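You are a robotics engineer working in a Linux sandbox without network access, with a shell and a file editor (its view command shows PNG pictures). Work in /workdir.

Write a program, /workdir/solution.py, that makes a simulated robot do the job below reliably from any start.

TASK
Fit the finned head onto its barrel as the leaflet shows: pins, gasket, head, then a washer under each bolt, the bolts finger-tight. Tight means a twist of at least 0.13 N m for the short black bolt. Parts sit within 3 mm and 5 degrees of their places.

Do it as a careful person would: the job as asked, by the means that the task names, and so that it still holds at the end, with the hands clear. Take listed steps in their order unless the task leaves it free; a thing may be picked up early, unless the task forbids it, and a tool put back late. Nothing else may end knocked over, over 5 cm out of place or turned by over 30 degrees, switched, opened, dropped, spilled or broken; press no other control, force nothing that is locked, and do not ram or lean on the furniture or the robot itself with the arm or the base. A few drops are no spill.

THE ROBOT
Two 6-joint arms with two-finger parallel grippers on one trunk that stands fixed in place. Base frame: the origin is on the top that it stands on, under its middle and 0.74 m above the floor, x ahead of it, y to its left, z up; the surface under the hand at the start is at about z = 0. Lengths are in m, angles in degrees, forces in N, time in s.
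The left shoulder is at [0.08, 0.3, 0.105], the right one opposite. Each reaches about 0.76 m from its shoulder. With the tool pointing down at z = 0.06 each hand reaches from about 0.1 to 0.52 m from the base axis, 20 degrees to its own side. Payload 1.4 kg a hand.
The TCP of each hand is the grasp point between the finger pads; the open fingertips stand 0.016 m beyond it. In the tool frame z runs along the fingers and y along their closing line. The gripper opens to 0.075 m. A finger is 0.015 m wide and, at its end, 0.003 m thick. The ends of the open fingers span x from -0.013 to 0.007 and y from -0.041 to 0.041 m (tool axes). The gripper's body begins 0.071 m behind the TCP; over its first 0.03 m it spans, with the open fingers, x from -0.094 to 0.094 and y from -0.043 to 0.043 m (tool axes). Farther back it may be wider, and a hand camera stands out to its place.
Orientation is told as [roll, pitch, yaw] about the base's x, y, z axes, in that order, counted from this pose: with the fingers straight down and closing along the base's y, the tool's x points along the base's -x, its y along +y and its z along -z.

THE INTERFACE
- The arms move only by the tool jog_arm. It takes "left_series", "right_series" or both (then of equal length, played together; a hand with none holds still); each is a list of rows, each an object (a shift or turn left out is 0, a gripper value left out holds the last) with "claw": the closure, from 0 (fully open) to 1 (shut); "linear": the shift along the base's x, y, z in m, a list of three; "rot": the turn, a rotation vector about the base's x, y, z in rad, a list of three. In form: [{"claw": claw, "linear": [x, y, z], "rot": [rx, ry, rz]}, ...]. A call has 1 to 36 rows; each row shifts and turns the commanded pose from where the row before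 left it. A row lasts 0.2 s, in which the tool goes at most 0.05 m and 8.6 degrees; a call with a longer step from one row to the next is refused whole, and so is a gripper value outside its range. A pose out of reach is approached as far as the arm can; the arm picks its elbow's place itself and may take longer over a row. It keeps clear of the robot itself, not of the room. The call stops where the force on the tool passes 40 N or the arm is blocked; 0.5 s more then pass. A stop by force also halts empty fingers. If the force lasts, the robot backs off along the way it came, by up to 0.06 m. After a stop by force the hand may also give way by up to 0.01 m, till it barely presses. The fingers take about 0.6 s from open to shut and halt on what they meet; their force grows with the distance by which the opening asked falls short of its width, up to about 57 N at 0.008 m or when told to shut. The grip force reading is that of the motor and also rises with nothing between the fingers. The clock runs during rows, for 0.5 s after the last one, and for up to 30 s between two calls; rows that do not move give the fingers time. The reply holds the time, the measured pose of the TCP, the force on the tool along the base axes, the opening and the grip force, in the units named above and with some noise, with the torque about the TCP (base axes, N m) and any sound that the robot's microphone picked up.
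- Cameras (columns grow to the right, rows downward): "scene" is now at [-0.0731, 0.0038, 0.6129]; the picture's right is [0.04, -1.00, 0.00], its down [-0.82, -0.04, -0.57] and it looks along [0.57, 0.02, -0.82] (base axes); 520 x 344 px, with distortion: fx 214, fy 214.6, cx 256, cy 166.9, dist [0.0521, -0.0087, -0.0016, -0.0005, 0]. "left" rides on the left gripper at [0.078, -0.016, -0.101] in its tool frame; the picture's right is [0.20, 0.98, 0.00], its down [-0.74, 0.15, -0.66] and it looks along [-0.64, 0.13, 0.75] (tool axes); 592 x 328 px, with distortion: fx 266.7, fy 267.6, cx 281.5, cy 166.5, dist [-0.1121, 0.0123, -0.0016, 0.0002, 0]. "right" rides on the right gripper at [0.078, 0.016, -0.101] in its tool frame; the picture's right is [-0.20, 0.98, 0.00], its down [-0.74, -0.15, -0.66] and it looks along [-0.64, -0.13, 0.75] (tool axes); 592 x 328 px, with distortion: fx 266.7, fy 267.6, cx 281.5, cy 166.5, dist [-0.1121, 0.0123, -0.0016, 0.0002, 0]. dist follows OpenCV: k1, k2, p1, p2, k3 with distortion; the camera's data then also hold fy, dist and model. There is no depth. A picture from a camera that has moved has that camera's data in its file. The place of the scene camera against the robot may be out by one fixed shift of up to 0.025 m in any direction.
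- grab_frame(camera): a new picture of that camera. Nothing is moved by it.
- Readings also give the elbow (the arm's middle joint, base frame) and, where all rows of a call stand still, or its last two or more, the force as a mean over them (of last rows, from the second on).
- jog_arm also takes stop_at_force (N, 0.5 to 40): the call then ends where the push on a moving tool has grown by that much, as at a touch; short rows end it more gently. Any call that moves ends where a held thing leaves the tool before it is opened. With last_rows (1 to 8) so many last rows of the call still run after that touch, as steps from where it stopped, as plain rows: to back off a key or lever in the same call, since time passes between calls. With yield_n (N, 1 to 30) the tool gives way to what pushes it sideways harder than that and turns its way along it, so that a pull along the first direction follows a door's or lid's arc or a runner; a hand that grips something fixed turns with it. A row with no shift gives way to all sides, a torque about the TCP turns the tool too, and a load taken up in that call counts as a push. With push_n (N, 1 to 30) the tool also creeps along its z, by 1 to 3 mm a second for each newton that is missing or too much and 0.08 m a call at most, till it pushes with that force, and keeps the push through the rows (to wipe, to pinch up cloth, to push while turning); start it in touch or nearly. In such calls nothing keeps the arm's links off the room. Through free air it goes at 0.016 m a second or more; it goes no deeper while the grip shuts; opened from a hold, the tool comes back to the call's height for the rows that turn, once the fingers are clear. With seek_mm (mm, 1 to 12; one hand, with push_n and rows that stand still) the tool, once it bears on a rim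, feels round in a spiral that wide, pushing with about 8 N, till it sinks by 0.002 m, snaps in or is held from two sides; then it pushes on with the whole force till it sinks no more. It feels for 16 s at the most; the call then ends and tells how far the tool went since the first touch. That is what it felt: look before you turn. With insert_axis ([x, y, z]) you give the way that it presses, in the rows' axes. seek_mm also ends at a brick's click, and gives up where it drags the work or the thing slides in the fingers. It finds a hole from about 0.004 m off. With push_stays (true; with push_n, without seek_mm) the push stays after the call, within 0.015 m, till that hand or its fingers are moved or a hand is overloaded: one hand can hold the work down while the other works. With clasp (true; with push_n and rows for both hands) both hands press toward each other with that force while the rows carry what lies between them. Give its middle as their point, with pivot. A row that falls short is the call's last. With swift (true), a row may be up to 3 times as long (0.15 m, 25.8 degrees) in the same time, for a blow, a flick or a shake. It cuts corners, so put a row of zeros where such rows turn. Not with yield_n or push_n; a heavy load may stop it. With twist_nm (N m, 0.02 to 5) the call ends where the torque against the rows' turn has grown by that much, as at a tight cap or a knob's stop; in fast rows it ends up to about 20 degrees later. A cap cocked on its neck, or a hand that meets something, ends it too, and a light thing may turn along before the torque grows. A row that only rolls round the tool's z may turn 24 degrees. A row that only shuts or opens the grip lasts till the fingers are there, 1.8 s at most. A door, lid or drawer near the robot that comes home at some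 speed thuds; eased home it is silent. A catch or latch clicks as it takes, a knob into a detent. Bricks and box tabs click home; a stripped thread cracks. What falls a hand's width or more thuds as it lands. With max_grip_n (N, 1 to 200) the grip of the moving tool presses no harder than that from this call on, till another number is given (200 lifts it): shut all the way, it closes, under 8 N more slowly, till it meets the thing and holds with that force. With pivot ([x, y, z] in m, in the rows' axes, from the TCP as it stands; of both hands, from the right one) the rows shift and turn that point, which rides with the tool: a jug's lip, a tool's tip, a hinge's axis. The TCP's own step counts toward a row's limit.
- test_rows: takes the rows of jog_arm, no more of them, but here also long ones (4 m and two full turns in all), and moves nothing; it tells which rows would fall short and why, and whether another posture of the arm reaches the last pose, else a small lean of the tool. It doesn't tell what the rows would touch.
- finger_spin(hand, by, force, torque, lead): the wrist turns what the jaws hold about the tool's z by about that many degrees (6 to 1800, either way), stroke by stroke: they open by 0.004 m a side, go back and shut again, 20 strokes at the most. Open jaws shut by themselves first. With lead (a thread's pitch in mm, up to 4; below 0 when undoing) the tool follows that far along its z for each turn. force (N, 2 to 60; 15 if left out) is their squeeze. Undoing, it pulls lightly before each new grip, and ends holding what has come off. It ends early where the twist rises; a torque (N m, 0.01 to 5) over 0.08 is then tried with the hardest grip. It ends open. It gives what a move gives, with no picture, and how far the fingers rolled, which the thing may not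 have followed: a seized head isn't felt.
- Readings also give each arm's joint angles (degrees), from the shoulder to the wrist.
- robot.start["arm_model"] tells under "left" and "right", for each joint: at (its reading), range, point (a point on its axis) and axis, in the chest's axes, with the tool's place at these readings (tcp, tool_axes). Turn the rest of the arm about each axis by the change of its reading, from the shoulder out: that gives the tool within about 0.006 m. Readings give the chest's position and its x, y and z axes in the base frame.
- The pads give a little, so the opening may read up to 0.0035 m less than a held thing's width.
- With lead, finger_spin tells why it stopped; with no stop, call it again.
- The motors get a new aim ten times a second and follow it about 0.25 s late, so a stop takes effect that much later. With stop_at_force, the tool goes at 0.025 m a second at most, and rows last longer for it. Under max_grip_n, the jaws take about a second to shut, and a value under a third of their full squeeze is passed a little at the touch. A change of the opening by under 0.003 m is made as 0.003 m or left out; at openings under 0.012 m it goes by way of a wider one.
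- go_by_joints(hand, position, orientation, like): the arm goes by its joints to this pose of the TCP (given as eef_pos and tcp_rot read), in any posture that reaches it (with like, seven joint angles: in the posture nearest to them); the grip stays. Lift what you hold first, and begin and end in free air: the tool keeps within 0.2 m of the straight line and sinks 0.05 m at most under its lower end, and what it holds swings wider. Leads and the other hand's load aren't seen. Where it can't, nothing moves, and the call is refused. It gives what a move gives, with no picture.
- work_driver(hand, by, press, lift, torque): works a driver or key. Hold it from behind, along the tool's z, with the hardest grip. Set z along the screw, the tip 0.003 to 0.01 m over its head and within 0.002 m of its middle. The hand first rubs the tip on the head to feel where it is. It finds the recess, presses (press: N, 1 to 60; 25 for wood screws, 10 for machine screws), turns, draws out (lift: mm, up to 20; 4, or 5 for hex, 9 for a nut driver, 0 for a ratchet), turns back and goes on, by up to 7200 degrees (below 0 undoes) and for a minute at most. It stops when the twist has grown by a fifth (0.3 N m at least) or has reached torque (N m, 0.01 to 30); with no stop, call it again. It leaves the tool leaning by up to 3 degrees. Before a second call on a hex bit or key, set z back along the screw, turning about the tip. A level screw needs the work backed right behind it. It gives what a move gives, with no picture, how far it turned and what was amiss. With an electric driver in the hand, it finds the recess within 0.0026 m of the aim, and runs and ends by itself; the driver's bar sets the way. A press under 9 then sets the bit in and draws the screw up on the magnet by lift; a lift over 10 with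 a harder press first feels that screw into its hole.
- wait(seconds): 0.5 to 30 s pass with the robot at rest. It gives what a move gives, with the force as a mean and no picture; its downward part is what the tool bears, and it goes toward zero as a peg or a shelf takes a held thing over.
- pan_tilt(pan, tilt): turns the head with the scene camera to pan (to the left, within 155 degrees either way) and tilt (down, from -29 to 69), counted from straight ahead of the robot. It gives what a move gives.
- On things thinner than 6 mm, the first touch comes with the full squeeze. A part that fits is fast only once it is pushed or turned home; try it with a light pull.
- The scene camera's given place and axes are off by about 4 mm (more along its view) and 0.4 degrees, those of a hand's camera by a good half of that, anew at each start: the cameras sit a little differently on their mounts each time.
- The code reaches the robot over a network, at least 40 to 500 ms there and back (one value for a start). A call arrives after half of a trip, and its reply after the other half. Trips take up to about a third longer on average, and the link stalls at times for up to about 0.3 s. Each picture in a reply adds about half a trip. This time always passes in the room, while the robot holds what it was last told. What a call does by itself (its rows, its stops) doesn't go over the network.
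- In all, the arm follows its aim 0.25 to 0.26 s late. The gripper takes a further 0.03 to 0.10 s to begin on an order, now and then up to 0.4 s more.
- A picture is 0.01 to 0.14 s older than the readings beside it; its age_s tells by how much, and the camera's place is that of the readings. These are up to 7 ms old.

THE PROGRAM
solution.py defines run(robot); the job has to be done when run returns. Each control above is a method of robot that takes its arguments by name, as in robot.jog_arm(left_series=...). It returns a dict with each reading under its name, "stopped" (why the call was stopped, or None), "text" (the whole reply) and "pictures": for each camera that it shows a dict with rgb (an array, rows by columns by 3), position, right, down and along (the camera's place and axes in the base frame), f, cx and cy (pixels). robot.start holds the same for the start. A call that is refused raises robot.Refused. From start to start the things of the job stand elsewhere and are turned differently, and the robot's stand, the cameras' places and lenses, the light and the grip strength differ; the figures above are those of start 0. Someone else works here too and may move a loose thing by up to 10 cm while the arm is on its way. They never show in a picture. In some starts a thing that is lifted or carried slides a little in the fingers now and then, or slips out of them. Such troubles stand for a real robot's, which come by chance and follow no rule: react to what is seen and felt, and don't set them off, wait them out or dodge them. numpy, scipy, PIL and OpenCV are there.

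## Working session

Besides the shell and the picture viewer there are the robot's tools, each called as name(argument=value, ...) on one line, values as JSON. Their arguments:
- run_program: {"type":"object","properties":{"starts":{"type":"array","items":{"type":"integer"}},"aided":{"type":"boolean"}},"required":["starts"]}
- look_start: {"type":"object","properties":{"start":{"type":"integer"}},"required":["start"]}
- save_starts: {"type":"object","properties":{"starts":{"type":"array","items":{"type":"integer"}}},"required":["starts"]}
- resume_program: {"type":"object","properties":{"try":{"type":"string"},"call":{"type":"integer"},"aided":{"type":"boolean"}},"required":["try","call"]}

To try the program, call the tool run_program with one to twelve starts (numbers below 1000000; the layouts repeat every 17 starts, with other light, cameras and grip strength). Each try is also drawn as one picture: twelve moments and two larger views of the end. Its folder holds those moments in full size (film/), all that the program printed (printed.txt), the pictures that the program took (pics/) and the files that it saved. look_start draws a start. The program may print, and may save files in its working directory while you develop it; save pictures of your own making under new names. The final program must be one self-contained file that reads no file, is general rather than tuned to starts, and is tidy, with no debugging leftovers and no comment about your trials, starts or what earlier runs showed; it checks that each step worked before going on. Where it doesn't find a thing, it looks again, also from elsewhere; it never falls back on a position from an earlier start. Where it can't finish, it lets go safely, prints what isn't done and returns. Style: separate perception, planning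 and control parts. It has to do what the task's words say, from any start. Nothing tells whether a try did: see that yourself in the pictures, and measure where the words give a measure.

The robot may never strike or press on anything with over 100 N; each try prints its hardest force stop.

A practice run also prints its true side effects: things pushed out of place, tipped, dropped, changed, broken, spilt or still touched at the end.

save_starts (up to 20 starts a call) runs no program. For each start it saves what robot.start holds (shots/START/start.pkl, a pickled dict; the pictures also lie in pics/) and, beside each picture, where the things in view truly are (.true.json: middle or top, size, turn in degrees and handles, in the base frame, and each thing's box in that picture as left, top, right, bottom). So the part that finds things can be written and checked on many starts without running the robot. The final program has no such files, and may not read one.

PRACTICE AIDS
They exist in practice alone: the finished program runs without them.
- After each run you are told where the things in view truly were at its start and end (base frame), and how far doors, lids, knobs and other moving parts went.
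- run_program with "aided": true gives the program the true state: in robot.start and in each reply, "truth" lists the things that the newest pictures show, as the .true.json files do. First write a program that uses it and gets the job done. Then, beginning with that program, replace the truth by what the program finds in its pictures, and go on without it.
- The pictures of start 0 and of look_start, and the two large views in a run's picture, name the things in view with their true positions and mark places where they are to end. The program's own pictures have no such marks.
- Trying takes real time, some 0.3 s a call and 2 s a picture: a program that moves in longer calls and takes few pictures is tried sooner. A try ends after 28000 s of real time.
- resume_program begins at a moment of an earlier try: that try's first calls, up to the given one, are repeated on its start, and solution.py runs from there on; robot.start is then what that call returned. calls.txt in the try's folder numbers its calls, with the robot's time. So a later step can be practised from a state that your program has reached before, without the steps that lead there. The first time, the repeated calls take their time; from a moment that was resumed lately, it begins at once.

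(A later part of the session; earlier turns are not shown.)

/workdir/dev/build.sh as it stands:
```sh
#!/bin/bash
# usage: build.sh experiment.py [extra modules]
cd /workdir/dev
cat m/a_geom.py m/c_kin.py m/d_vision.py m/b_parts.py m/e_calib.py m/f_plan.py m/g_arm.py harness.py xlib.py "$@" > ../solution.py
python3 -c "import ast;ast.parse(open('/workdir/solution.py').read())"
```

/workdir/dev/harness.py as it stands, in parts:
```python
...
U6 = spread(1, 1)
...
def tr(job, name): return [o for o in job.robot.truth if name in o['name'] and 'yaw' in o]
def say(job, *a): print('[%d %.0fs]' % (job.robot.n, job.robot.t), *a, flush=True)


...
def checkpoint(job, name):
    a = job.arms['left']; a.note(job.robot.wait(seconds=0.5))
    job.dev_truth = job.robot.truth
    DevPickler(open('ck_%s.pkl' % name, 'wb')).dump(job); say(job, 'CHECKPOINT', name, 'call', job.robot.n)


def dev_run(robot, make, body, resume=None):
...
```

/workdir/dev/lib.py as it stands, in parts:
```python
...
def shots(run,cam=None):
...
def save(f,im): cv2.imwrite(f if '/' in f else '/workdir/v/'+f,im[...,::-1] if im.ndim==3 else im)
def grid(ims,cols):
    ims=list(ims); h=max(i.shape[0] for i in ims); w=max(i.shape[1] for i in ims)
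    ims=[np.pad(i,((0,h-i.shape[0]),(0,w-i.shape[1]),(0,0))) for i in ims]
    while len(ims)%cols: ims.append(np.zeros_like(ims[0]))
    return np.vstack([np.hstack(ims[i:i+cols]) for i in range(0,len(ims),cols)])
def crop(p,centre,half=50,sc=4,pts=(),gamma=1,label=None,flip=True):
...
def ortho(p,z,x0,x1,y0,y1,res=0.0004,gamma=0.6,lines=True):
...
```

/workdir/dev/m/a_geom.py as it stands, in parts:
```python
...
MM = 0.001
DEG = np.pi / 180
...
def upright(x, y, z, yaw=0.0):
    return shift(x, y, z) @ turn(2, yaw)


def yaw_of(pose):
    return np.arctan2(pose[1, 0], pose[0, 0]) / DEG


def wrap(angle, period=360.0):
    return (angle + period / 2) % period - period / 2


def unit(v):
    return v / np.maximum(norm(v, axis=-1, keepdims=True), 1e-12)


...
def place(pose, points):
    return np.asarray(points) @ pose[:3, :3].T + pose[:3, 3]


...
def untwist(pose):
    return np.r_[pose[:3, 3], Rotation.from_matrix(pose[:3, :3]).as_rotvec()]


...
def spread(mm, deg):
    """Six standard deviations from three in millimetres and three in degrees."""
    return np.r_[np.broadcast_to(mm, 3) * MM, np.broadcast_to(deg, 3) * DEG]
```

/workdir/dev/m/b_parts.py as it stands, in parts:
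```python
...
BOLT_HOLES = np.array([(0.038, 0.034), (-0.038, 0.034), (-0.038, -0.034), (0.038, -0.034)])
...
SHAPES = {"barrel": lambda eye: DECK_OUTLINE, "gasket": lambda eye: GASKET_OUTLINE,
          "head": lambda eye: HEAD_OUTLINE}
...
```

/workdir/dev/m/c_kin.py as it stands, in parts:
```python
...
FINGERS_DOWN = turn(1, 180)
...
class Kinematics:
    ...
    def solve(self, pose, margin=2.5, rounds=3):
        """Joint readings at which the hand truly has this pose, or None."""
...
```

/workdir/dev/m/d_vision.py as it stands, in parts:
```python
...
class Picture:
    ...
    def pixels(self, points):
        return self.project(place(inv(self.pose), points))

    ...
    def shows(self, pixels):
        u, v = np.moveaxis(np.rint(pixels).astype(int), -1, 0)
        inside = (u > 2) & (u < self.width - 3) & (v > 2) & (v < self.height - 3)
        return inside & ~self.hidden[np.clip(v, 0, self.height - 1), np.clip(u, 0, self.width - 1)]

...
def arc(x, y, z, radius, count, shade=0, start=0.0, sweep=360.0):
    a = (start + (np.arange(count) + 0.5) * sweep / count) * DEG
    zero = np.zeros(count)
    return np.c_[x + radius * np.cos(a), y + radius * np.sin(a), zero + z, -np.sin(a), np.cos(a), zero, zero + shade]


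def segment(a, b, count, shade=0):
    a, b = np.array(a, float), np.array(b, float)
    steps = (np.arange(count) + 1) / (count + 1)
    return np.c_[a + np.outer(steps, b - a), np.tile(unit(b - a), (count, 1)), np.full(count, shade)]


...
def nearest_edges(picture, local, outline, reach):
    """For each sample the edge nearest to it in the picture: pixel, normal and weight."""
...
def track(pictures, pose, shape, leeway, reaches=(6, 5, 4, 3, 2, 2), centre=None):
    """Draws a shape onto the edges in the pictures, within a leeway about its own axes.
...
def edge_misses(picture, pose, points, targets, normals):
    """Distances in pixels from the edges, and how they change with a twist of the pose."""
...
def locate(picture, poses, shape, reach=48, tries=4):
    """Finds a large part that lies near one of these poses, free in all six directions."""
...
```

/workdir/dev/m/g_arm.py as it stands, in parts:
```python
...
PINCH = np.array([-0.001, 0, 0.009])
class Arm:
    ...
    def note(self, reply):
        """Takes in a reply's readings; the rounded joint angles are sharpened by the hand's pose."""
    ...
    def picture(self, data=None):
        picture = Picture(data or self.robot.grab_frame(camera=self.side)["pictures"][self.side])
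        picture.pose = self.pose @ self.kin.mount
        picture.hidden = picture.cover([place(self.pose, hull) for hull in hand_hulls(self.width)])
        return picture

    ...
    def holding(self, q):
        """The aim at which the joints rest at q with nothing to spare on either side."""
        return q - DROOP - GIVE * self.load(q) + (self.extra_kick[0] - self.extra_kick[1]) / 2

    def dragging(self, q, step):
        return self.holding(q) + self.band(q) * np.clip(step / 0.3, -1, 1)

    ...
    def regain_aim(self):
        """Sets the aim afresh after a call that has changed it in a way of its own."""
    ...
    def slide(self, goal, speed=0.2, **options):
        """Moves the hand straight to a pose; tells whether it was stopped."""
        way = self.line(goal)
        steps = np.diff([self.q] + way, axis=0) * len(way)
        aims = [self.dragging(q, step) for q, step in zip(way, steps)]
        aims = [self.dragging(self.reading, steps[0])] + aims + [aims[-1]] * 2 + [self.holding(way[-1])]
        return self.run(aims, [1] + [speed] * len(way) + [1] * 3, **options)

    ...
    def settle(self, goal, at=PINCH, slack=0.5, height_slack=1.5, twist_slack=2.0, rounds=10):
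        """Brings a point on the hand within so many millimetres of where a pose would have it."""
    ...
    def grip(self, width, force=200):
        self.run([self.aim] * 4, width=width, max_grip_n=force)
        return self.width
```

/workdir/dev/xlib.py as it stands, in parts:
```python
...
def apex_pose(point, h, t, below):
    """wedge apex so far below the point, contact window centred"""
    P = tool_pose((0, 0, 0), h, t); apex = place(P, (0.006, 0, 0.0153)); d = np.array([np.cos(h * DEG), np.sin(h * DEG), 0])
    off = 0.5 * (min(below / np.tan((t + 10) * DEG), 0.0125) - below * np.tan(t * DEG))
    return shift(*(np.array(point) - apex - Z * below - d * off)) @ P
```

```bash
cd /workdir/dev; cat >> m/g_arm.py <<'EOF'

    def follow(self, way, speed=1.0, **options):
        """Leads the joints along a curved way; tells whether the arm was stopped."""
        steps = np.gradient(np.array(way), axis=0) * 2
        aims = [self.dragging(q, step) for q, step in zip(way, steps)]
        return self.run(aims + [aims[-1], self.holding(way[-1])], speed, **options)
EOF
cat > x9.py <<'EOF'


def body(j):
    L, R = j.arms['left'], j.arms['right']; Hd = j.marks['head']; kin = R.kin
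    top = np.array((0.392, -0.0193, 0.147)); az = np.arctan2(*(top - kin.base)[1::-1]) / DEG
    for t in range(0, 45, 2):
        if all(kin.solve(apex_pose(top - Z * 0.003, az + a, t, 0.006), 3) is not None for a in (-60, 0, 60)): break
    else: t = None
    say(j, 'tilt for 120', t)
    half = 30 if t is None else 60
    if t is None: t = 20
    pose = lambda a, dz=0: apex_pose(top + Z * (dz - 0.003), az + a, t, 0.006)
    R.slide(pose(0, 0.015)); R.follow([kin.solve(pose(a, 0.015)) for a in np.linspace(0, half, 9)]); R.slide(pose(half))
    def stroke(a0, a1, dz=0, speed=1.0, **k):
        n = int(abs(a1 - a0) / 7.4) + 1
        return R.follow([kin.solve(pose(a, dz)) for a, dz in zip(np.linspace(a0, a1, n + 1), np.linspace(0, dz, n + 1))], speed, **k)
    def info(tag, a):
        b = [o for o in tr(j, 'black bolt') if abs(o['centre'][1] + 0.019) < 0.01]
        say(j, tag, 'head %.1f' % wrap(yaw_of(R.pose @ FINGERS_DOWN) - az), 'pinch', (place(R.pose, PINCH) - place(pose(a), PINCH)) * 1e3, 'Tz', R.torque[2], 'F', R.force, 'w', R.width, R.reply['right_gripper_force'], 'lag6 %.2f' % (R.aim - R.reading)[5], [(o['centre'][2], o['yaw']) for o in b], R.reply['stopped'])
    R.picture()
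    for k in range(40 if half == 30 else 20):
        R.settle(pose(half), slack=1.5, height_slack=1.0, twist_slack=5); info('at', half)
        R.grip(0, 15); info('grip', half)
        stopped = stroke(half, -half, -0.0015 * half / 180, twist_nm=0.12); info('turned', -half); top = top - Z * 0.0015 * half / 180
        if stopped: break
        R.grip(0.028); stroke(-half, half)
    checkpoint(j, 'snug')


def run(robot): dev_run(robot, XJob, body, '/workdir/runs/019_start6/ck_at_bolt.pkl')
EOF
./build.sh x9.py
```

```text
(no output)
```

resume_program(try="019_start6", call=323, aided=true)

```text
start 6: the program ran to its end; ended at 581 s after 1 calls; force stops 0; side effects: none; picture: runs/020_start6/film.png
truly, at the start (base frame, m): finned cylinder barrel middle [0.358, 0.019, 0.045], turned -90.0 degrees; locating pin middle [0.31, 0.172, 0.02], turned 119.0 degrees; locating pin middle [0.378, 0.196, 0.02], turned 69.0 degrees; copper head gasket middle [0.367, 0.279, 0.023], turned -81.0 degrees; finned cylinder head middle [0.277, -0.178, 0.036], turned 123.0 degrees; thick washer middle [0.313, -0.297, 0.018], turned -90.0 degrees; thick washer middle [0.313, -0.347, 0.018], turned -90.0 degrees; thick washer middle [0.373, -0.297, 0.018], turned -90.0 degrees; thick washer middle [0.373, -0.347, 0.018], turned -90.0 degrees; short black bolt middle [0.443, -0.166, 0.037], turned -90.0 degrees; short black bolt middle [0.443, -0.216, 0.037], turned -90.0 degrees; short black bolt middle [0.431, -0.366, 0.016], turned -52.0 degrees; short black bolt middle [0.419, -0.3, 0.016], turned 3.0 degrees; gasket board middle [0.371, 0.244, 0.011], turned -81.0 degrees; bolt board middle [0.368, -0.241, 0.019], turned -90.0 degrees; leaflet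 middle [0.625, -0.025, 0.133], turned -91.0 degrees
truly, at the end (base frame, m): finned cylinder barrel middle [0.358, 0.019, 0.045], turned -90.0 degrees; copper head gasket middle [0.347, 0.019, 0.091], turned -90.0 degrees; finned cylinder head middle [0.357, 0.019, 0.12], turned -90.0 degrees; thick washer middle [0.369, -0.004, 0.124], turned -27.0 degrees; thick washer middle [0.39, 0.058, 0.126], turned -42.0 degrees; thick washer middle [0.323, 0.057, 0.126], turned -35.0 degrees; thick washer middle [0.323, -0.019, 0.126], turned -43.0 degrees; short black bolt middle [0.33, 0.061, 0.157], turned -38.0 degrees; short black bolt middle [0.392, -0.019, 0.118], turned -50.0 degrees; short black bolt middle [0.431, -0.366, 0.016], turned -52.0 degrees; short black bolt middle [0.419, -0.3, 0.016], turned 3.0 degrees; leaflet middle [0.625, -0.025, 0.133], turned -91.0 degrees; bolt board middle [0.368, -0.241, 0.019], turned -90.0 degrees; gasket board middle [0.371, 0.244, 0.011], turned -81.0 degrees
```

```bash
cd /workdir/dev; cat ../runs/020*/out.txt | cut -c1-200
```

```text
[323 0s] tilt for 120 20
Traceback (most recent call last):
  File "solution.py", line 951, in dev_run
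    try: body(job)
         ~~~~^^^^^
  File "solution.py", line 1084, in body
    R.slide(pose(0, 0.015)); R.follow([kin.solve(pose(a, 0.015)) for a in np.linspace(0, half, 9)]); R.slide(pose(half))
                             ~~~~~~~~^^^^^^^^^^^^^^^^^^^^^^^^^^^^^^^^^^^^^^^^^^^^^^^^^^^^^^^^^^^^^^
  File "solution.py", line 890, in follow
    steps = np.gradient(np.array(way), axis=0) * 2
                        ~~~~~~~~^^^^^
ValueError: setting an array element with a sequence. The requested array has an inhomogeneous shape after 1 dimensions. The detected shape was (9,) + inhomogeneous part.
[324 581s] end; real 2 s
```

```bash
cd /workdir/dev; sed -i 's/if all(kin.solve(apex_pose(top - Z \* 0.003, az + a, t, 0.006), 3) is not None for a in (-60, 0, 60))/if all(kin.solve(apex_pose(top + Z * 0.012, az + a, t, 0.006), 3) is not None for a in (-60, 0, 60))/' x9.py; ./build.sh x9.py; cat fake.py
```

```text
import pickle,sys,numpy as np,time
exec(open('/workdir/solution.py').read())
import json
class Fake:
    class Refused(Exception): pass
    def __init__(s,n):
        s.start=pickle.load(open(f'/workdir/shots/{n}/start.pkl','rb')); d=json.load(open(f'/workdir/shots/{n}/pics/000_scene.true.json')); s.start['truth']=d if isinstance(d,list) else d['things']
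if __name__=='__main__':
    j=XJob(Logged(Fake(6)))
    for a in j.arms.values():
        r=j.room(a); t=time.time(); print(r.round_all(a.q),len(r.fingers),len(r.body),time.time()-t); q=np.array([-25,-5,75,80,90,0.]); print(a.kin.true(q), r.route(a.q,q),time.time()-t)
        print(a.kin.nominal(a.q)[:3,3],a.kin.solve(a.pose)-a.q)
```

resume_program(try="019_start6", call=323, aided=true)

```text
start 6: the program ran to its end; ended at 930 s after 127 calls; force stops 0; side effects: hj bolt1 is still touched; picture: runs/021_start6/film.png
truly, at the start (base frame, m): finned cylinder barrel middle [0.358, 0.019, 0.045], turned -90.0 degrees; locating pin middle [0.31, 0.172, 0.02], turned 119.0 degrees; locating pin middle [0.378, 0.196, 0.02], turned 69.0 degrees; copper head gasket middle [0.367, 0.279, 0.023], turned -81.0 degrees; finned cylinder head middle [0.277, -0.178, 0.036], turned 123.0 degrees; thick washer middle [0.313, -0.297, 0.018], turned -90.0 degrees; thick washer middle [0.313, -0.347, 0.018], turned -90.0 degrees; thick washer middle [0.373, -0.297, 0.018], turned -90.0 degrees; thick washer middle [0.373, -0.347, 0.018], turned -90.0 degrees; short black bolt middle [0.443, -0.166, 0.037], turned -90.0 degrees; short black bolt middle [0.443, -0.216, 0.037], turned -90.0 degrees; short black bolt middle [0.431, -0.366, 0.016], turned -52.0 degrees; short black bolt middle [0.419, -0.3, 0.016], turned 3.0 degrees; gasket board middle [0.371, 0.244, 0.011], turned -81.0 degrees; bolt board middle [0.368, -0.241, 0.019], turned -90.0 degrees; leaflet middle [0.625, -0.025, 0.133], turned -91.0 degrees
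truly, at the end (base frame, m): finned cylinder barrel middle [0.358, 0.019, 0.045], turned -90.0 degrees; copper head gasket middle [0.347, 0.019, 0.091], turned -90.0 degrees; finned cylinder head middle [0.357, 0.019, 0.12], turned -90.0 degrees; thick washer middle [0.369, -0.004, 0.124], turned -27.0 degrees; thick washer middle [0.39, 0.058, 0.126], turned -42.0 degrees; thick washer middle [0.323, 0.057, 0.126], turned -35.0 degrees; thick washer middle [0.323, -0.019, 0.126], turned -43.0 degrees; short black bolt middle [0.33, 0.061, 0.157], turned -38.0 degrees; short black bolt middle [0.392, -0.019, 0.111], turned 119.0 degrees; short black bolt middle [0.431, -0.366, 0.016], turned -52.0 degrees; short black bolt middle [0.419, -0.3, 0.016], turned 3.0 degrees; leaflet middle [0.625, -0.025, 0.133], turned -91.0 degrees; bolt board middle [0.368, -0.241, 0.019], turned -90.0 degrees; gasket board middle [0.371, 0.244, 0.011], turned -81.0 degrees
```

```bash
cd /workdir/dev; cat ../runs/021*/out.txt | cut -c1-200
```

```text
[323 0s] tilt for 120 24
[327 587s] at head 60.3 pinch [-0.33  1.38 -0.79] Tz -0.02 F [1.5 2.3 0.8] w 0.0299 0.0 lag6 0.09 [(0.118, -50.0)] None
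[328 590s] grip head 60.3 pinch [-0.53  1.24  0.14] Tz -0.03 F [-0.9 -0.9  0.4] w 0.0164 14.3 lag6 0.10 [(0.118, -50.0)] None
[329 597s] turned head -59.0 pinch [ 0.56  0.16 -0.19] Tz 0.07 F [0.2 0.5 2.1] w 0.0164 13.3 lag6 1.19 [(0.118, -168.0)] None
[332 605s] at head 59.0 pinch [-1.1   0.98  0.14] Tz -0.03 F [0.8 0.  0.2] w 0.0283 0.0 lag6 -0.21 [(0.118, -168.0)] None
[333 607s] grip head 59.0 pinch [-0.29  1.06  0.18] Tz -0.03 F [0.  1.3 0.6] w 0.0164 11.4 lag6 -0.12 [(0.118, -169.0)] None
[334 612s] turned head -59.2 pinch [ 0.69 -0.06 -0.2 ] Tz 0.03 F [-0.8 -0.9  0.6] w 0.0164 11.0 lag6 0.92 [(0.117, 72.0)] None
[336 619s] at head 59.7 pinch [ 0.81  0.72 -0.43] Tz -0.06 F [-2.5 -1.6 -1.8] w 0.0284 0.1 lag6 -0.54 [(0.117, 72.0)] None
[337 621s] grip head 59.7 pinch [-0.05  0.39 -0.04] Tz -0.05 F [-1.  -0.1  0.2] w 0.0164 14.6 lag6 -0.42 [(0.117, 70.0)] None
[338 627s] turned head -59.1 pinch [ 0.13 -0.08 -0.4 ] Tz 0.05 F [-0.8 -0.6  0.6] w 0.0164 13.9 lag6 1.02 [(0.117, -48.0)] None
[340 633s] at head 59.6 pinch [ 0.53  1.3  -0.53] Tz -0.04 F [-1.5 -0.1 -1.7] w 0.0283 0.1 lag6 -0.75 [(0.117, -48.0)] None
[341 636s] grip head 59.6 pinch [-0.38  1.01 -0.37] Tz 0.0 F [-0.2  0.  -0.3] w 0.0166 13.7 lag6 -0.71 [(0.117, -48.0)] None
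[342 642s] turned head -59.2 pinch [ 0.43 -0.1  -0.69] Tz 0.06 F [-1.1  0.1  0.1] w 0.0164 12.2 lag6 0.93 [(0.116, -168.0)] None
[345 650s] at head 59.6 pinch [1.3  0.72 0.3 ] Tz 0.01 F [-0.6 -0.1 -0.5] w 0.0283 0.1 lag6 -0.16 [(0.116, -168.0)] None
[346 652s] grip head 59.4 pinch [ 0.06  0.2  -0.34] Tz -0.01 F [1.6 1.4 0.4] w 0.0166 15.1 lag6 -0.24 [(0.116, -168.0)] None
[347 657s] turned head -59.2 pinch [-0.05 -0.01 -0.6 ] Tz 0.07 F [-1.4 -0.3  0.5] w 0.0164 13.3 lag6 0.87 [(0.116, 73.0)] None
[350 665s] at head 59.9 pinch [0.13 0.2  0.17] Tz -0.02 F [ 0.3 -0.3  0.1] w 0.0283 0.0 lag6 -0.22 [(0.116, 72.0)] None
[351 668s] grip head 59.9 pinch [0.07 0.19 0.17] Tz 0.0 F [-0.3  0.1 -0.1] w 0.0164 13.9 lag6 -0.21 [(0.116, 71.0)] None
[352 673s] turned head -59.0 pinch [-0.45  0.39 -0.42] Tz 0.03 F [-2.  -2.  -0.5] w 0.0164 13.5 lag6 0.96 [(0.115, -48.0)] None
[356 683s] at head 59.3 pinch [ 0.16  0.38 -0.21] Tz 0.0 F [0.5 1.3 0.1] w 0.0283 0.0 lag6 -0.03 [(0.115, -48.0)] None
[357 685s] grip head 59.3 pinch [ 0.13  0.34 -0.2 ] Tz -0.01 F [0.9 0.9 1.8] w 0.0166 14.9 lag6 -0.02 [(0.115, -48.0)] None
[358 690s] turned head -59.0 pinch [ 0.24  0.34 -0.36] Tz 0.01 F [-1.6 -2.2  0.5] w 0.0164 13.3 lag6 0.92 [(0.115, -167.0)] None
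[360 697s] at head 59.8 pinch [ 0.52  1.18 -0.18] Tz 0.0 F [-1.7 -0.6 -2. ] w 0.0284 0.1 lag6 -0.58 [(0.115, -167.0)] None
[361 699s] grip head 59.9 pinch [-0.27  0.71  0.29] Tz -0.04 F [-1.1 -0.2  0.2] w 0.0164 14.0 lag6 -0.44 [(0.115, -168.0)] None
[362 705s] turned head -59.6 pinch [ 0.21  0.48 -0.37] Tz 0.05 F [-0.6 -1.8  0.1] w 0.0164 13.1 lag6 0.28 [(0.114, 72.0)] None
[368 718s] at head 59.6 pinch [ 0.33  0.67 -0.47] Tz -0.01 F [0.9 1.2 0. ] w 0.0283 0.0 lag6 -0.10 [(0.114, 71.0)] None
[369 720s] grip head 59.6 pinch [ 0.02  0.45 -0.05] Tz 0.0 F [-1.5 -1.4  0.8] w 0.0166 14.0 lag6 -0.10 [(0.114, 71.0)] None
[370 727s] turned head -59.3 pinch [-0.    0.2  -0.52] Tz 0.03 F [-0.5 -1.4 -0.7] w 0.0164 13.3 lag6 0.70 [(0.114, -48.0)] None
[379 745s] at head 59.4 pinch [ 0.52  0.37 -0.95] Tz 0.01 F [-0.1  0.2 -0.3] w 0.0283 0.0 lag6 -0.06 [(0.114, -48.0)] None
[380 747s] grip head 59.4 pinch [ 0.2   0.15 -0.22] Tz 0.0 F [-0.1  0.3 -0.6] w 0.0166 14.4 lag6 -0.11 [(0.114, -49.0)] None
[381 753s] turned head -59.2 pinch [-0.51  0.6  -0.53] Tz 0.04 F [-1.4 -1.3 -0.1] w 0.0164 12.2 lag6 0.71 [(0.113, -168.0)] None
[389 769s] at head 58.8 pinch [0.39 0.78 0.16] Tz 0.04 F [0.7 1.5 0.1] w 0.0284 0.1 lag6 -0.12 [(0.113, -168.0)] None
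[390 771s] grip head 58.8 pinch [0.24 0.76 0.19] Tz 0.04 F [ 0.4  0.2 -0.2] w 0.0164 13.6 lag6 -0.14 [(0.113, -169.0)] None
[391 776s] turned head -59.0 pinch [ 0.09  0.39 -0.2 ] Tz 0.06 F [0.4 0.6 0.1] w 0.0164 12.9 lag6 0.87 [(0.113, 72.0)] None
[394 785s] at head 59.7 pinch [ 0.21  1.19 -0.29] Tz -0.03 F [-1.7  0.2 -0.8] w 0.0283 0.1 lag6 -0.08 [(0.113, 71.0)] None
[395 787s] grip head 59.6 pinch [ 0.06  0.88 -0.09] Tz -0.01 F [-1.  -0.5 -0.7] w 0.0166 14.4 lag6 -0.15 [(0.113, 71.0)] None
[396 792s] turned head -59.1 pinch [ 0.72 -0.15 -0.28] Tz 0.02 F [-1.6  0.1  0.1] w 0.0164 13.3 lag6 0.75 [(0.112, -48.0)] None
[402 805s] at head 59.7 pinch [ 0.49  0.63 -0.96] Tz 0.03 F [1.2 0.8 0.7] w 0.0283 0.1 lag6 -0.23 [(0.112, -49.0)] None
[403 807s] grip head 59.7 pinch [ 0.17  0.4  -0.07] Tz -0.01 F [-0.3 -1.   0.2] w 0.0164 14.4 lag6 -0.30 [(0.112, -49.0)] None
[404 813s] turned head -59.0 pinch [-0.7   0.13 -0.27] Tz 0.04 F [-1.5 -1.2 -0.5] w 0.0164 13.4 lag6 0.81 [(0.112, -168.0)] None
[410 826s] at head 59.3 pinch [-0.74 -0.86 -0.6 ] Tz -0.02 F [-1.8 -1.3 -1.5] w 0.0283 0.0 lag6 -0.02 [(0.112, -168.0)] None
[411 828s] grip head 59.4 pinch [-0.24 -0.67 -0.27] Tz 0.0 F [-1.1 -1.7  0.4] w 0.0166 15.0 lag6 -0.01 [(0.112, -170.0)] None
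[412 834s] turned head -59.5 pinch [ 0.41  0.34 -0.43] Tz 0.07 F [ 0.3 -1.6 -1. ] w 0.0176 12.2 lag6 0.55 [(0.111, 119.0)] None
[415 842s] at head 59.6 pinch [1.21 0.49 0.48] Tz 0.0 F [-2.6 -0.6 -1.6] w 0.0275 0.0 lag6 -0.24 [(0.111, 119.0)] None
[416 844s] grip head 59.5 pinch [0.09 0.25 0.5 ] Tz -0.01 F [ 0.3  0.4 -0.6] w 0.0175 10.9 lag6 -0.28 [(0.111, 119.0)] None
[417 849s] turned head -59.5 pinch [ 3.26 -0.65  0.63] Tz 0.01 F [1.5 0.1 0.2] w 0.0176 11.3 lag6 0.65 [(0.111, 119.0)] None
[423 862s] at head 59.1 pinch [ 0.11 -0.13  0.31] Tz 0.01 F [-1.9 -0.4 -1.3] w 0.0275 0.0 lag6 -0.07 [(0.111, 119.0)] None
[424 864s] grip head 59.1 pinch [ 0.03 -0.27  0.48] Tz -0.01 F [-2.2  0.4 -0.4] w 0.0175 11.0 lag6 -0.10 [(0.111, 119.0)] None
[425 869s] turned head -59.5 pinch [ 3.19 -0.48  0.86] Tz 0.04 F [-1.  -2.1 -0.9] w 0.0176 12.0 lag6 0.76 [(0.111, 119.0)] None
[428 877s] at head 59.7 pinch [0.27 0.96 0.34] Tz -0.03 F [0.  0.9 0.5] w 0.0275 0.0 lag6 -0.19 [(0.111, 119.0)] None
[429 880s] grip head 59.7 pinch [-0.14  0.65  0.64] Tz -0.02 F [-0.2 -1.4  0.6] w 0.0176 13.4 lag6 -0.26 [(0.111, 119.0)] None
[430 884s] turned head -59.5 pinch [ 1.77 -0.26  1.28] Tz 0.02 F [-1.2 -3.  -2. ] w 0.0176 11.6 lag6 0.57 [(0.111, 119.0)] None
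[433 893s] at head 59.9 pinch [-0.19 -0.13 -0.36] Tz 0.0 F [-0.6 -0.8 -1.7] w 0.0275 0.0 lag6 -0.01 [(0.111, 119.0)] None
[434 895s] grip head 60.0 pinch [ 0.05 -0.23  0.82] Tz 0.02 F [ 0.  -0.3  0.4] w 0.0176 14.8 lag6 -0.01 [(0.111, 119.0)] None
[435 901s] turned head -59.9 pinch [ 3.84 -0.69  2.2 ] Tz 0.01 F [-0.4 -1.6 -0.4] w 0.0176 11.4 lag6 0.39 [(0.111, 119.0)] None
[447 924s] at head 63.3 pinch [ 1.36  0.96 -0.65] Tz -0.04 F [ 0.1 -0.2  0.4] w 0.0275 0.1 lag6 0.10 [(0.111, 119.0)] None
[448 926s] grip head 63.2 pinch [-0.01  0.22 -0.68] Tz 0.01 F [-1.9 -0.5  0.4] w 0.0194 15.8 lag6 0.12 [(0.111, 119.0)] None
   [stop] 449 jog_arm stopped in row 5 (right hand): the torque grew by the amount asked; the commanded pose is now the measured one
[449 928s] turned head 45.3 pinch [-0.6  -1.94  0.95] Tz 0.01 F [-1.8 -2.2 -0.4] w 0.0171 10.8 lag6 0.11 [(0.111, 119.0)] stopped in row 5 (right hand): the torque grew by the amount asked; the comman
[450 930s] CHECKPOINT snug call 450
[450 930s] end; real 801 s
```

```bash
cd /workdir/dev; cat > x9.py <<'EOF'


def body(j):
    L, R = j.arms['left'], j.arms['right']; Hd = j.marks['head']; kin = R.kin
    top = np.array((0.392, -0.0193, 0.140)); az = np.arctan2(*(top - kin.base)[1::-1]) / DEG; t = 24
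    pose = lambda a, dz=0: apex_pose(top + Z * (dz - 0.003), az + a, t, 0.006)
    def stroke(a0, a1, step=7.4, **k):
        n = int(abs(a1 - a0) / step) + 1
        return R.follow([kin.solve(pose(a)) for a in np.linspace(a0, a1, n + 1)], **k)
    hd = lambda: wrap(yaw_of(R.pose @ FINGERS_DOWN) - az)
    def info(tag):
        b = [o for o in tr(j, 'black bolt') if abs(o['centre'][1] + 0.019) < 0.01]
        say(j, tag, 'head %.1f' % hd(), 'pinch', (place(R.pose, PINCH) - place(pose(hd()), PINCH)) * 1e3, 'T', R.torque, 'F', R.force, 'w', R.width, R.reply['right_gripper_force'], 'lag', (R.aim - R.reading), [(o['centre'][2], o['yaw']) for o in b], [o['yaw'] for o in tr(j, 'barrel') + tr(j, 'cylinder head')], R.reply['stopped'], [l for l in R.reply['text'].split('\n') if 'ound' in l or 'heard' in l])
    R.picture()
    for tw in (0.2, 0.35, None):
        R.grip(0.028); R.regain_aim(); R.note(j.robot.wait(seconds=0.5)); stroke(hd(), 48); R.settle(pose(48), slack=1.5, height_slack=1.0, twist_slack=5); info('at')
        R.grip(0); info('grip')
        if tw: stroke(48, 8, 1.5, twist_nm=tw); info('turned %s' % tw); R.note(j.robot.wait(seconds=1)); info('wait')
        else:
            for a in range(48, 8, -4):
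                n = 3; R.run([R.dragging(kin.solve(pose(a - 4)), kin.solve(pose(a - 4)) - kin.solve(pose(a)))] * 2); info('aim %d' % (a - 4))


def run(robot): dev_run(robot, XJob, body, '/workdir/runs/021_start6/ck_snug.pkl')
EOF
./build.sh x9.py; (for i in $(seq 1 12); do sleep 20; top -b -n1 | head -12 | tail -6 | cut -c1-90; done > /tmp/top.txt 2>&1 &)
```

```text
(no output)
```

resume_program(try="021_start6", call=450, aided=true)

```text
start 6: the program ran to its end; ended at 975 s after 32 calls; force stops 0; side effects: hj bolt1 is still touched; picture: runs/022_start6/film.png
truly, at the start (base frame, m): finned cylinder barrel middle [0.358, 0.019, 0.045], turned -90.0 degrees; locating pin middle [0.31, 0.172, 0.02], turned 119.0 degrees; locating pin middle [0.378, 0.196, 0.02], turned 69.0 degrees; copper head gasket middle [0.367, 0.279, 0.023], turned -81.0 degrees; finned cylinder head middle [0.277, -0.178, 0.036], turned 123.0 degrees; thick washer middle [0.313, -0.297, 0.018], turned -90.0 degrees; thick washer middle [0.313, -0.347, 0.018], turned -90.0 degrees; thick washer middle [0.373, -0.297, 0.018], turned -90.0 degrees; thick washer middle [0.373, -0.347, 0.018], turned -90.0 degrees; short black bolt middle [0.443, -0.166, 0.037], turned -90.0 degrees; short black bolt middle [0.443, -0.216, 0.037], turned -90.0 degrees; short black bolt middle [0.431, -0.366, 0.016], turned -52.0 degrees; short black bolt middle [0.419, -0.3, 0.016], turned 3.0 degrees; gasket board middle [0.371, 0.244, 0.011], turned -81.0 degrees; bolt board middle [0.368, -0.241, 0.019], turned -90.0 degrees; leaflet middle [0.625, -0.025, 0.133], turned -91.0 degrees
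truly, at the end (base frame, m): finned cylinder barrel middle [0.358, 0.019, 0.045], turned -90.0 degrees; copper head gasket middle [0.347, 0.019, 0.091], turned -90.0 degrees; finned cylinder head middle [0.357, 0.019, 0.12], turned -90.0 degrees; thick washer middle [0.369, -0.004, 0.124], turned -27.0 degrees; thick washer middle [0.39, 0.058, 0.126], turned -42.0 degrees; thick washer middle [0.323, 0.057, 0.126], turned -35.0 degrees; thick washer middle [0.323, -0.019, 0.126], turned -43.0 degrees; short black bolt middle [0.33, 0.061, 0.157], turned -38.0 degrees; short black bolt middle [0.392, -0.019, 0.111], turned 119.0 degrees; short black bolt middle [0.431, -0.366, 0.016], turned -52.0 degrees; short black bolt middle [0.419, -0.3, 0.016], turned 3.0 degrees; leaflet middle [0.625, -0.025, 0.133], turned -91.0 degrees; bolt board middle [0.368, -0.241, 0.019], turned -90.0 degrees; gasket board middle [0.371, 0.244, 0.011], turned -81.0 degrees
```

```bash
cd /workdir/dev; cat ../runs/022*/out.txt | cut -c1-260; sed -n 13,24p /tmp/top.txt
```

```text
[456 937s] at head 47.7 pinch [0.05 0.47 0.03] T [ 0.    0.02 -0.01] F [1.6 0.9 1.1] w 0.0277 0.1 lag [ 0.02 -0.18 -0.15 -0.05  0.1  -0.02] [(0.111, 119.0)] [-90.0, -90.0] None []
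[457 939s] grip head 47.8 pinch [0.19 0.37 0.42] T [-0.01  0.08  0.06] F [ 0.3  0.  -0.1] w 0.0158 59.2 lag [-0.04 -0.13 -0.15  0.   -0.02 -0.01] [(0.111, 119.0)] [-90.0, -90.0] None []
   [stop] 458 jog_arm stopped in row 5 (right hand): the torque grew by the amount asked; the commanded pose is now the measured one
[458 941s] turned 0.2 head 47.6 pinch [0.16 0.41 0.41] T [-0.06  0.11  0.1 ] F [ 0.1 -1.3  0.8] w 0.0158 59.5 lag [ 0.   -0.16 -0.2  -0.07  0.09  0.  ] [(0.111, 119.0)] [-90.0, -90.0] stopped in row 5 (right hand): the torque grew by the amount asked; the comm
[459 942s] wait head 47.6 pinch [0.27 0.51 0.35] T [-0.02  0.07  0.07] F [-0.9 -0.3 -0.4] w 0.0158 59.1 lag [-0.   -0.2  -0.16 -0.11  0.1   0.1 ] [(0.111, 119.0)] [-90.0, -90.0] None []
[464 950s] at head 48.7 pinch [-0.28 -0.23 -0.76] T [0.   0.   0.04] F [-0.5  1.   1. ] w 0.0277 0.1 lag [-0.12 -0.28 -0.16 -0.11 -0.    0.1 ] [(0.111, 119.0)] [-90.0, -90.0] None []
[465 952s] grip head 48.7 pinch [-0.15 -0.43  0.19] T [-0.13  0.18 -0.1 ] F [1.2 1.3 2.8] w 0.0158 58.9 lag [-0.   -0.15 -0.15 -0.06 -0.11  0.08] [(0.111, 119.0)] [-90.0, -90.0] None []
   [stop] 466 jog_arm stopped in row 5 (right hand): the torque grew by the amount asked; the commanded pose is now the measured one
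[466 953s] turned 0.35 head 48.0 pinch [-0.1  -0.67 -0.17] T [-0.07  0.06  0.1 ] F [ 0.7  0.5 -0.1] w 0.0158 59.0 lag [ 0.   -0.21 -0.2  -0.07  0.    0.05] [(0.111, 119.0)] [-90.0, -90.0] stopped in row 5 (right hand): the torque grew by the amount asked; the 
[467 955s] wait head 48.0 pinch [ 0.02 -0.56 -0.15] T [-0.01  0.04  0.06] F [-0.4 -0.2 -0.3] w 0.0158 59.1 lag [ 0.03 -0.24 -0.16 -0.11  0.07  0.17] [(0.111, 119.0)] [-90.0, -90.0] None []
[471 961s] at head 48.1 pinch [ 0.04 -0.02  0.64] T [-0.03 -0.09  0.  ] F [-1.3 -1.7 -1.5] w 0.0279 0.1 lag [-0.05  0.44 -0.99  0.67 -0.4  -0.26] [(0.111, 119.0)] [-90.0, -90.0] None []
[472 962s] grip head 48.1 pinch [-0.12 -0.15  0.48] T [ 0.04 -0.06  0.01] F [-2.8 -1.4  0.2] w 0.0158 59.0 lag [-0.12  0.39 -0.93  0.55 -0.39 -0.18] [(0.111, 119.0)] [-90.0, -90.0] None []
[473 964s] aim 44 head 47.6 pinch [-0.09 -0.41  1.31] T [-0.04  0.04  0.65] F [2.8 0.6 1.9] w 0.0158 58.8 lag [ 0.17 -1.55  1.12 -1.66  1.14  4.01] [(0.111, 119.0)] [-90.0, -90.0] None []
[474 965s] aim 40 head 45.1 pinch [-0.07 -0.16  1.32] T [0.02 0.05 0.83] F [2.7 0.1 1.1] w 0.016 58.8 lag [ 0.11 -1.35  0.82 -1.48  1.35  5.31] [(0.111, 119.0)] [-90.0, -90.0] None []
[475 966s] aim 36 head 41.0 pinch [-0.17 -0.01  1.25] T [0.03 0.01 0.75] F [3.4 1.3 1.5] w 0.0167 59.1 lag [ 0.07 -1.24  0.63 -1.24  1.28  5.09] [(0.111, 119.0)] [-90.0, -90.0] None []
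[476 967s] aim 32 head 36.5 pinch [-0.06  0.61  1.35] T [0.03 0.04 0.65] F [3.2 0.4 2.3] w 0.0173 59.2 lag [-0.05 -1.61  1.26 -1.61  1.05  4.62] [(0.111, 119.0)] [-90.0, -90.0] None []
[477 968s] aim 28 head 32.2 pinch [0.2  0.8  1.36] T [0.   0.   0.65] F [2.4 0.6 0.2] w 0.0176 58.6 lag [ 0.13 -1.42  0.91 -1.16  1.45  4.4 ] [(0.111, 119.0)] [-90.0, -90.0] None []
[478 970s] aim 24 head 27.5 pinch [0.64 1.53 1.39] T [ 0.02 -0.03  0.52] F [2.8 1.7 1.9] w 0.0178 59.1 lag [ 0.16 -1.74  1.4  -1.33  1.45  3.75] [(0.111, 119.0)] [-90.0, -90.0] None []
[479 971s] aim 20 head 23.1 pinch [0.95 1.66 1.5 ] T [-0.01  0.03  0.46] F [2.5 2.8 0.8] w 0.018 58.9 lag [ 0.22 -1.53  1.05 -0.88  1.48  3.37] [(0.111, 119.0)] [-90.0, -90.0] None []
[480 972s] aim 16 head 18.4 pinch [0.72 1.64 1.59] T [-0.01  0.    0.35] F [2.6 1.1 0.9] w 0.0182 59.4 lag [ 0.19 -1.27  0.67 -0.49  1.28  2.66] [(0.111, 119.0)] [-90.0, -90.0] None []
[481 973s] aim 12 head 14.1 pinch [0.87 1.6  1.53] T [0.   0.01 0.28] F [2.4 1.5 1.2] w 0.018 59.1 lag [ 0.19 -1.17  0.79 -0.55  1.15  2.41] [(0.111, 119.0)] [-90.0, -90.0] None []
[482 974s] aim 8 head 9.4 pinch [1.1  2.03 1.37] T [-0.03  0.01  0.14] F [1.7 1.3 1.9] w 0.0178 58.9 lag [ 0.17 -0.94  0.82 -0.5   0.98  1.72] [(0.111, 119.0)] [-90.0, -90.0] None []
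[482 974s] end; real 110 s
  PID USER      PR  NI    VIRT    RES    SHR S  %CPU  %MEM     TIME+ COMMAND
    1 root      10 -10   64996  13156  10072 S   0.0   0.3   0:20.43 process_a+
    2 root      20   0       0      0      0 S   0.0   0.0   0:00.00 kthreadd
    3 root      20   0       0      0      0 S   0.0   0.0   0:00.00 pool_work+
    4 root       0 -20       0      0      0 I   0.0   0.0   0:00.00 kworker/R+
    5 root       0 -20       0      0      0 I   0.0   0.0   0:00.00 kworker/R+
  PID USER      PR  NI    VIRT    RES    SHR S  %CPU  %MEM     TIME+ COMMAND
    1 root      10 -10   64996  13156  10072 S   5.0   0.3   0:20.47 process_a+
    2 root      20   0       0      0      0 S   0.0   0.0   0:00.00 kthreadd
    3 root      20   0       0      0      0 S   0.0   0.0   0:00.00 pool_work+
    4 root       0 -20       0      0      0 I   0.0   0.0   0:00.00 kworker/R+
    5 root       0 -20       0      0      0 I   0.0   0.0   0:00.00 kworker/R+
```

```bash
cd /workdir/dev; cat >> lib.py <<'EOF'
def reg(p,pose,shape,lee=spread(3,.6)):
    f=track([p],pose,shape,lee); p.pose=pose@inv(f.pose)@p.pose; return f
EOF
rm -f ../v/a.png; python3 - <<'EOF'
exec(open('lib.py').read())
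S=shots('015')[-3:]+shots('014')[-1:]
H=upright(.358,.019,.092,-90)
ims=[]
for p in S:
    f=reg(p,H,SHAPES['head']); print(f.score,untwist(inv(H)@f.pose)/U6)
    p.pose=inv(H)@p.pose; print(p.pose[:3,3])
for p,z in ((S[0],.030),(S[1],.030),(S[2],.030)):
    ims.append(ortho(p,z,-.065,.065,-.06,.06,.00027,1))
save('a.png',np.hstack(ims))
EOF
```

```text
0.7260869565217392 [ 0.89  1.24 -0.42 -0.14  0.23 -0.4 ]
[ 0.03 -0.18  0.18]
0.7090909090909091 [ 0.37  0.17 -0.53 -0.01 -0.02 -0.36]
[ 0.12 -0.14  0.18]
0.7260869565217392 [ 0.1   0.61 -0.55  0.02  0.05 -0.46]
[ 0.17 -0.06  0.18]
0.6788990825688074 [ 0.06  0.8  -0.75 -0.05  0.05 -0.25]
[ 0.13 -0.16  0.17]
```

View /workdir/v/a.png

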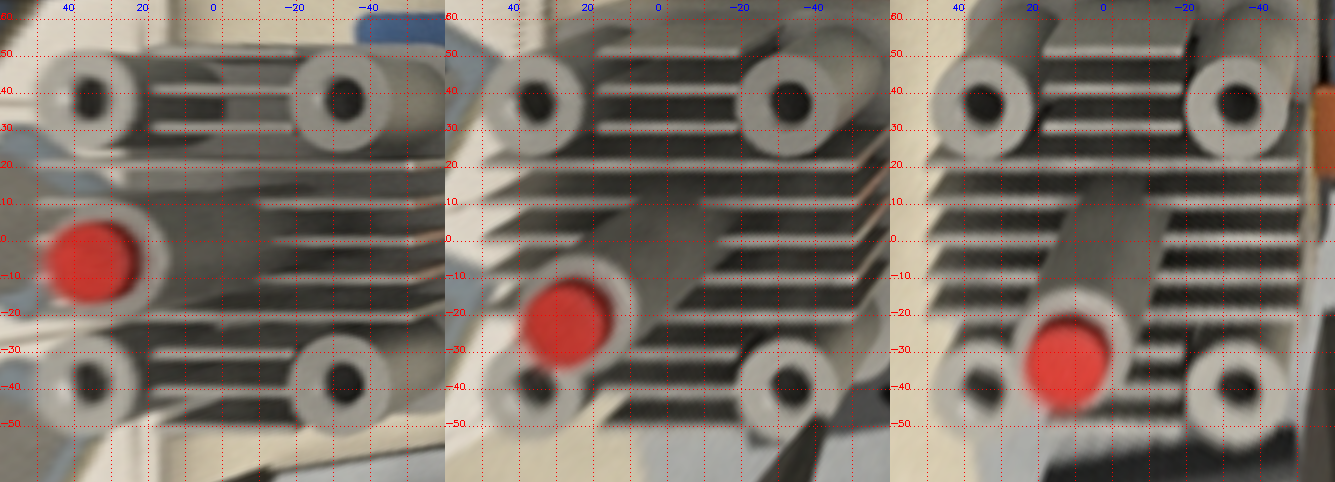

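```bash
cd /workdir/dev; cat >> m/d_vision.py <<'EOF'


def flanks(x, y, low, high, radius, eye, count, shade=0):
    """The two sides of an upright cylinder as seen from a point; the shade is that of its inside."""
    toward = unit(np.array([eye[0] - x, eye[1] - y, 0]))
    across = np.cross(Z, toward) * radius
    foot, top = np.array([x, y, low]), np.array([x, y, high])
    near = toward * radius ** 2 / max(np.hypot(eye[0] - x, eye[1] - y), radius)
    return np.vstack([segment(foot + across + near, top + across + near, count, shade),
                      segment(top - across + near, foot - across + near, count, shade)])


def unhidden(outline, eye, cylinders):
    """The samples that no upright cylinder (x, y, low, high, radius) hides from a point."""
    points, rays = outline[:, :3], eye - outline[:, :3]
    keep = np.ones(len(outline), bool)
    rise = np.where(np.abs(rays[:, 2]) < 1e-9, 1e-9, rays[:, 2])
    for x, y, low, high, radius in cylinders:
        span = np.sort([(low + 2e-4 - points[:, 2]) / rise, (high - 2e-4 - points[:, 2]) / rise], axis=0).clip(0, 1)
        offset = points[:, :2] - (x, y)
        share = (-(offset * rays[:, :2]).sum(1) / ((rays[:, :2] ** 2).sum(1) + 1e-12)).clip(*span)
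        keep &= (span[1] <= span[0]) | (norm(offset + share[:, None] * rays[:, :2], axis=1) > radius - 2e-4)
    return outline[keep]
EOF
cat > fitmodel.py <<'EOF'
exec(open('lib.py').read())
def fitmodel(data,make,p0,free,rounds=4,lee=spread(2,1),verbose=True):
    """data: list of (pictures,pose). make(params)->shape"""
    p=dict(p0)
    for it in range(rounds):
        N=np.zeros((len(free),)*2); g=np.zeros(len(free)); sc=[]
        for i,(pics,pose) in enumerate(data):
            f=track(pics,pose,make(p),lee,(4,3,2,2)); sc.append(f.score); A=[];B=[];M=[];W=[]
            for pic in pics:
                eye=place(inv(f.pose),pic.pose[:3,3]); o,keep=make(p,True)(eye); o=o[keep]
                t,n,w,sh=nearest_edges(pic,inv(pic.pose)@f.pose,o,2); m,s=edge_misses(pic,f.pose,o[:,:3],t,n)
                J=[]
                for k in free:
                    o2=make({**p,k:p[k]+0.01},True)(eye)[0][keep]; J.append((edge_misses(pic,f.pose,o2[:,:3],t,n)[0]-m)/0.01)
                A.append(np.array(J).T);B.append(s);M.append(m);W.append(w/(1+(m/0.5)**2))
            A,B,M,W=np.vstack(A),np.vstack(B),np.concatenate(M),np.concatenate(W)
            BB=inv((B.T*W)@B+np.diag(1/lee**2)); AB=(A.T*W)@B
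            N+=(A.T*W)@A-AB@BB@AB.T; g+=(A.T*W)@M-AB@BB@((B.T*W)@M+untwist(inv(pose)@f.pose)/lee**2)
        d=-np.linalg.solve(N+np.eye(len(free)),g)
        for k,v in zip(free,d): p[k]+=1.3*v
        if verbose and it in (0,rounds-1): print('score %.3f'%np.mean(sc),{k:round(p[k],2) for k in free})
    return p
def withmask(o,eye,cyl,full):
    idx=unhidden(np.c_[o,np.arange(len(o))],eye,cyl)[:,-1].astype(int); keep=np.zeros(len(o),bool); keep[idx]=True
    return (o,keep) if full else o[keep]
EOF
python3 - <<'EOF'
exec(open('fitmodel.py').read())
def make(p,full=False):
    q={k:v*MM for k,v in p.items()}
    fins=[]
    for k in range(-5,6):
        half=0.018 if abs(k)>2 else 0.05
        for s in (1,-1):
            x=k*q['pitch']+s*q['t']/2
            fins.append(segment((x,-s*half,q['fz']),(x,s*half,q['fz']),4 if abs(k)>2 else 12,1))
    o=np.vstack([arc(x,y,0.032,r,c,s) for x,y in BOLT_HOLES for r,c,s in ((q['br'],30,0),(q['hr'],20,-1))]+fins+[arc(0,0,q['cz'],q['cr'],30),arc(0,0,q['pz'],q['pr'],30)])
    cyl=[(0,0,0,q['pz'],q['pr']),(0,0,0,q['cz'],q['cr'])]+[(x,y,0,0.032,q['br']) for x,y in BOLT_HOLES]
    return lambda eye: withmask(o,eye,cyl,full)
data=[]
for run in ('009_start6','009_start2','013','014','015'):
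    for p in shots(run):
        if not hasattr(p,'kin'): continue
        h=[o for o in p.truth if 'cylinder head' in o['name'] and o.get('tilt')==0]
        if not h: continue
        P=upright(*h[0]['centre'][:2],h[0]['centre'][2]-.028,h[0]['yaw'])
        if norm(P[:3,3]-p.pose[:3,3])>.3: continue
        f=locate(p,[P],SHAPES['head'])
        if f.score>.58 and f.shown>.7: p.pose=P@inv(f.pose)@p.pose; data.append(([p],P))
print(len(data))
p0=dict(pitch=10.2,t=2.7,fz=30,br=13.5,hr=6,cz=56,cr=10,pz=54,pr=14.2)
p=fitmodel(data,make,p0,list(p0),6)
print([round(track(d[0],d[1],make(p),spread(2,1)).score,2) for d in data])
EOF
```

```text
16
score 0.772 {'pitch': np.float64(10.18), 't': np.float64(3.02), 'fz': np.float64(29.9), 'br': np.float64(13.52), 'hr': np.float64(5.85), 'cz': np.float64(55.69), 'cr': np.float64(9.86), 'pz': np.float64(53.76), 'pr': np.float64(14.3)}
score 0.856 {'pitch': np.float64(10.2), 't': np.float64(3.03), 'fz': np.float64(29.93), 'br': np.float64(13.53), 'hr': np.float64(5.62), 'cz': np.float64(54.93), 'cr': np.float64(9.27), 'pz': np.float64(52.19), 'pr': np.float64(14.0)}
[np.float64(0.91), np.float64(0.84), np.float64(0.86), np.float64(0.94), np.float64(0.92), np.float64(0.91), np.float64(0.91), np.float64(0.95), np.float64(0.82), np.float64(0.77), np.float64(0.76), np.float64(0.81), np.float64(0.85), np.float64(0.83), np.float64(0.86), np.float64(0.86)]
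```

```bash
cd /workdir/dev; rm -f ../v/a.png; python3 - <<'EOF'
exec(open('lib.py').read())
S={p.n:p for p in shots('018')}
S2={p.n:p for p in shots('013')}
ims=[crop(S[n],c,(42,62),3.5,gamma=.7) for n,c in ((298,(0.441,-0.212,0.08)),(277,(0.326,0.056,0.155)),(303,(0.392,-0.019,0.155)),(304,(0.392,-0.019,0.155)))]
pins=[]
for n,p in S2.items():
    for o in p.truth:
        if o['name']=='locating pin' and n<99 and p.shows(p.pixels(np.array(o['centre']))): pins.append((n,p,o['centre']))
print([(n,c) for n,p,c in pins])
sel=pins[::max(1,len(pins)//8)][:8]
ims2=[crop(p,c,(21,30),3.5) for n,p,c in sel]
save('a.png',np.vstack([np.hstack(ims),grid(ims2,8)[:,:np.hstack(ims).shape[1]]]))
EOF
```

```text
[(60, [0.31, 0.172, 0.02]), (60, [0.378, 0.196, 0.02]), (63, [0.31, 0.172, 0.02]), (65, [0.31, 0.171, 0.02]), (65, [0.378, 0.196, 0.02]), (67, [0.31, 0.171, 0.049]), (67, [0.378, 0.196, 0.02]), (75, [0.35, -0.023, 0.105]), (79, [0.35, -0.024, 0.09]), (81, [0.378, 0.196, 0.02]), (86, [0.378, 0.196, 0.02]), (88, [0.378, 0.195, 0.02]), (90, [0.378, 0.194, 0.048]), (94, [0.35, -0.024, 0.09]), (94, [0.351, 0.062, 0.106]), (98, [0.35, -0.024, 0.09]), (98, [0.35, 0.062, 0.09])]
```

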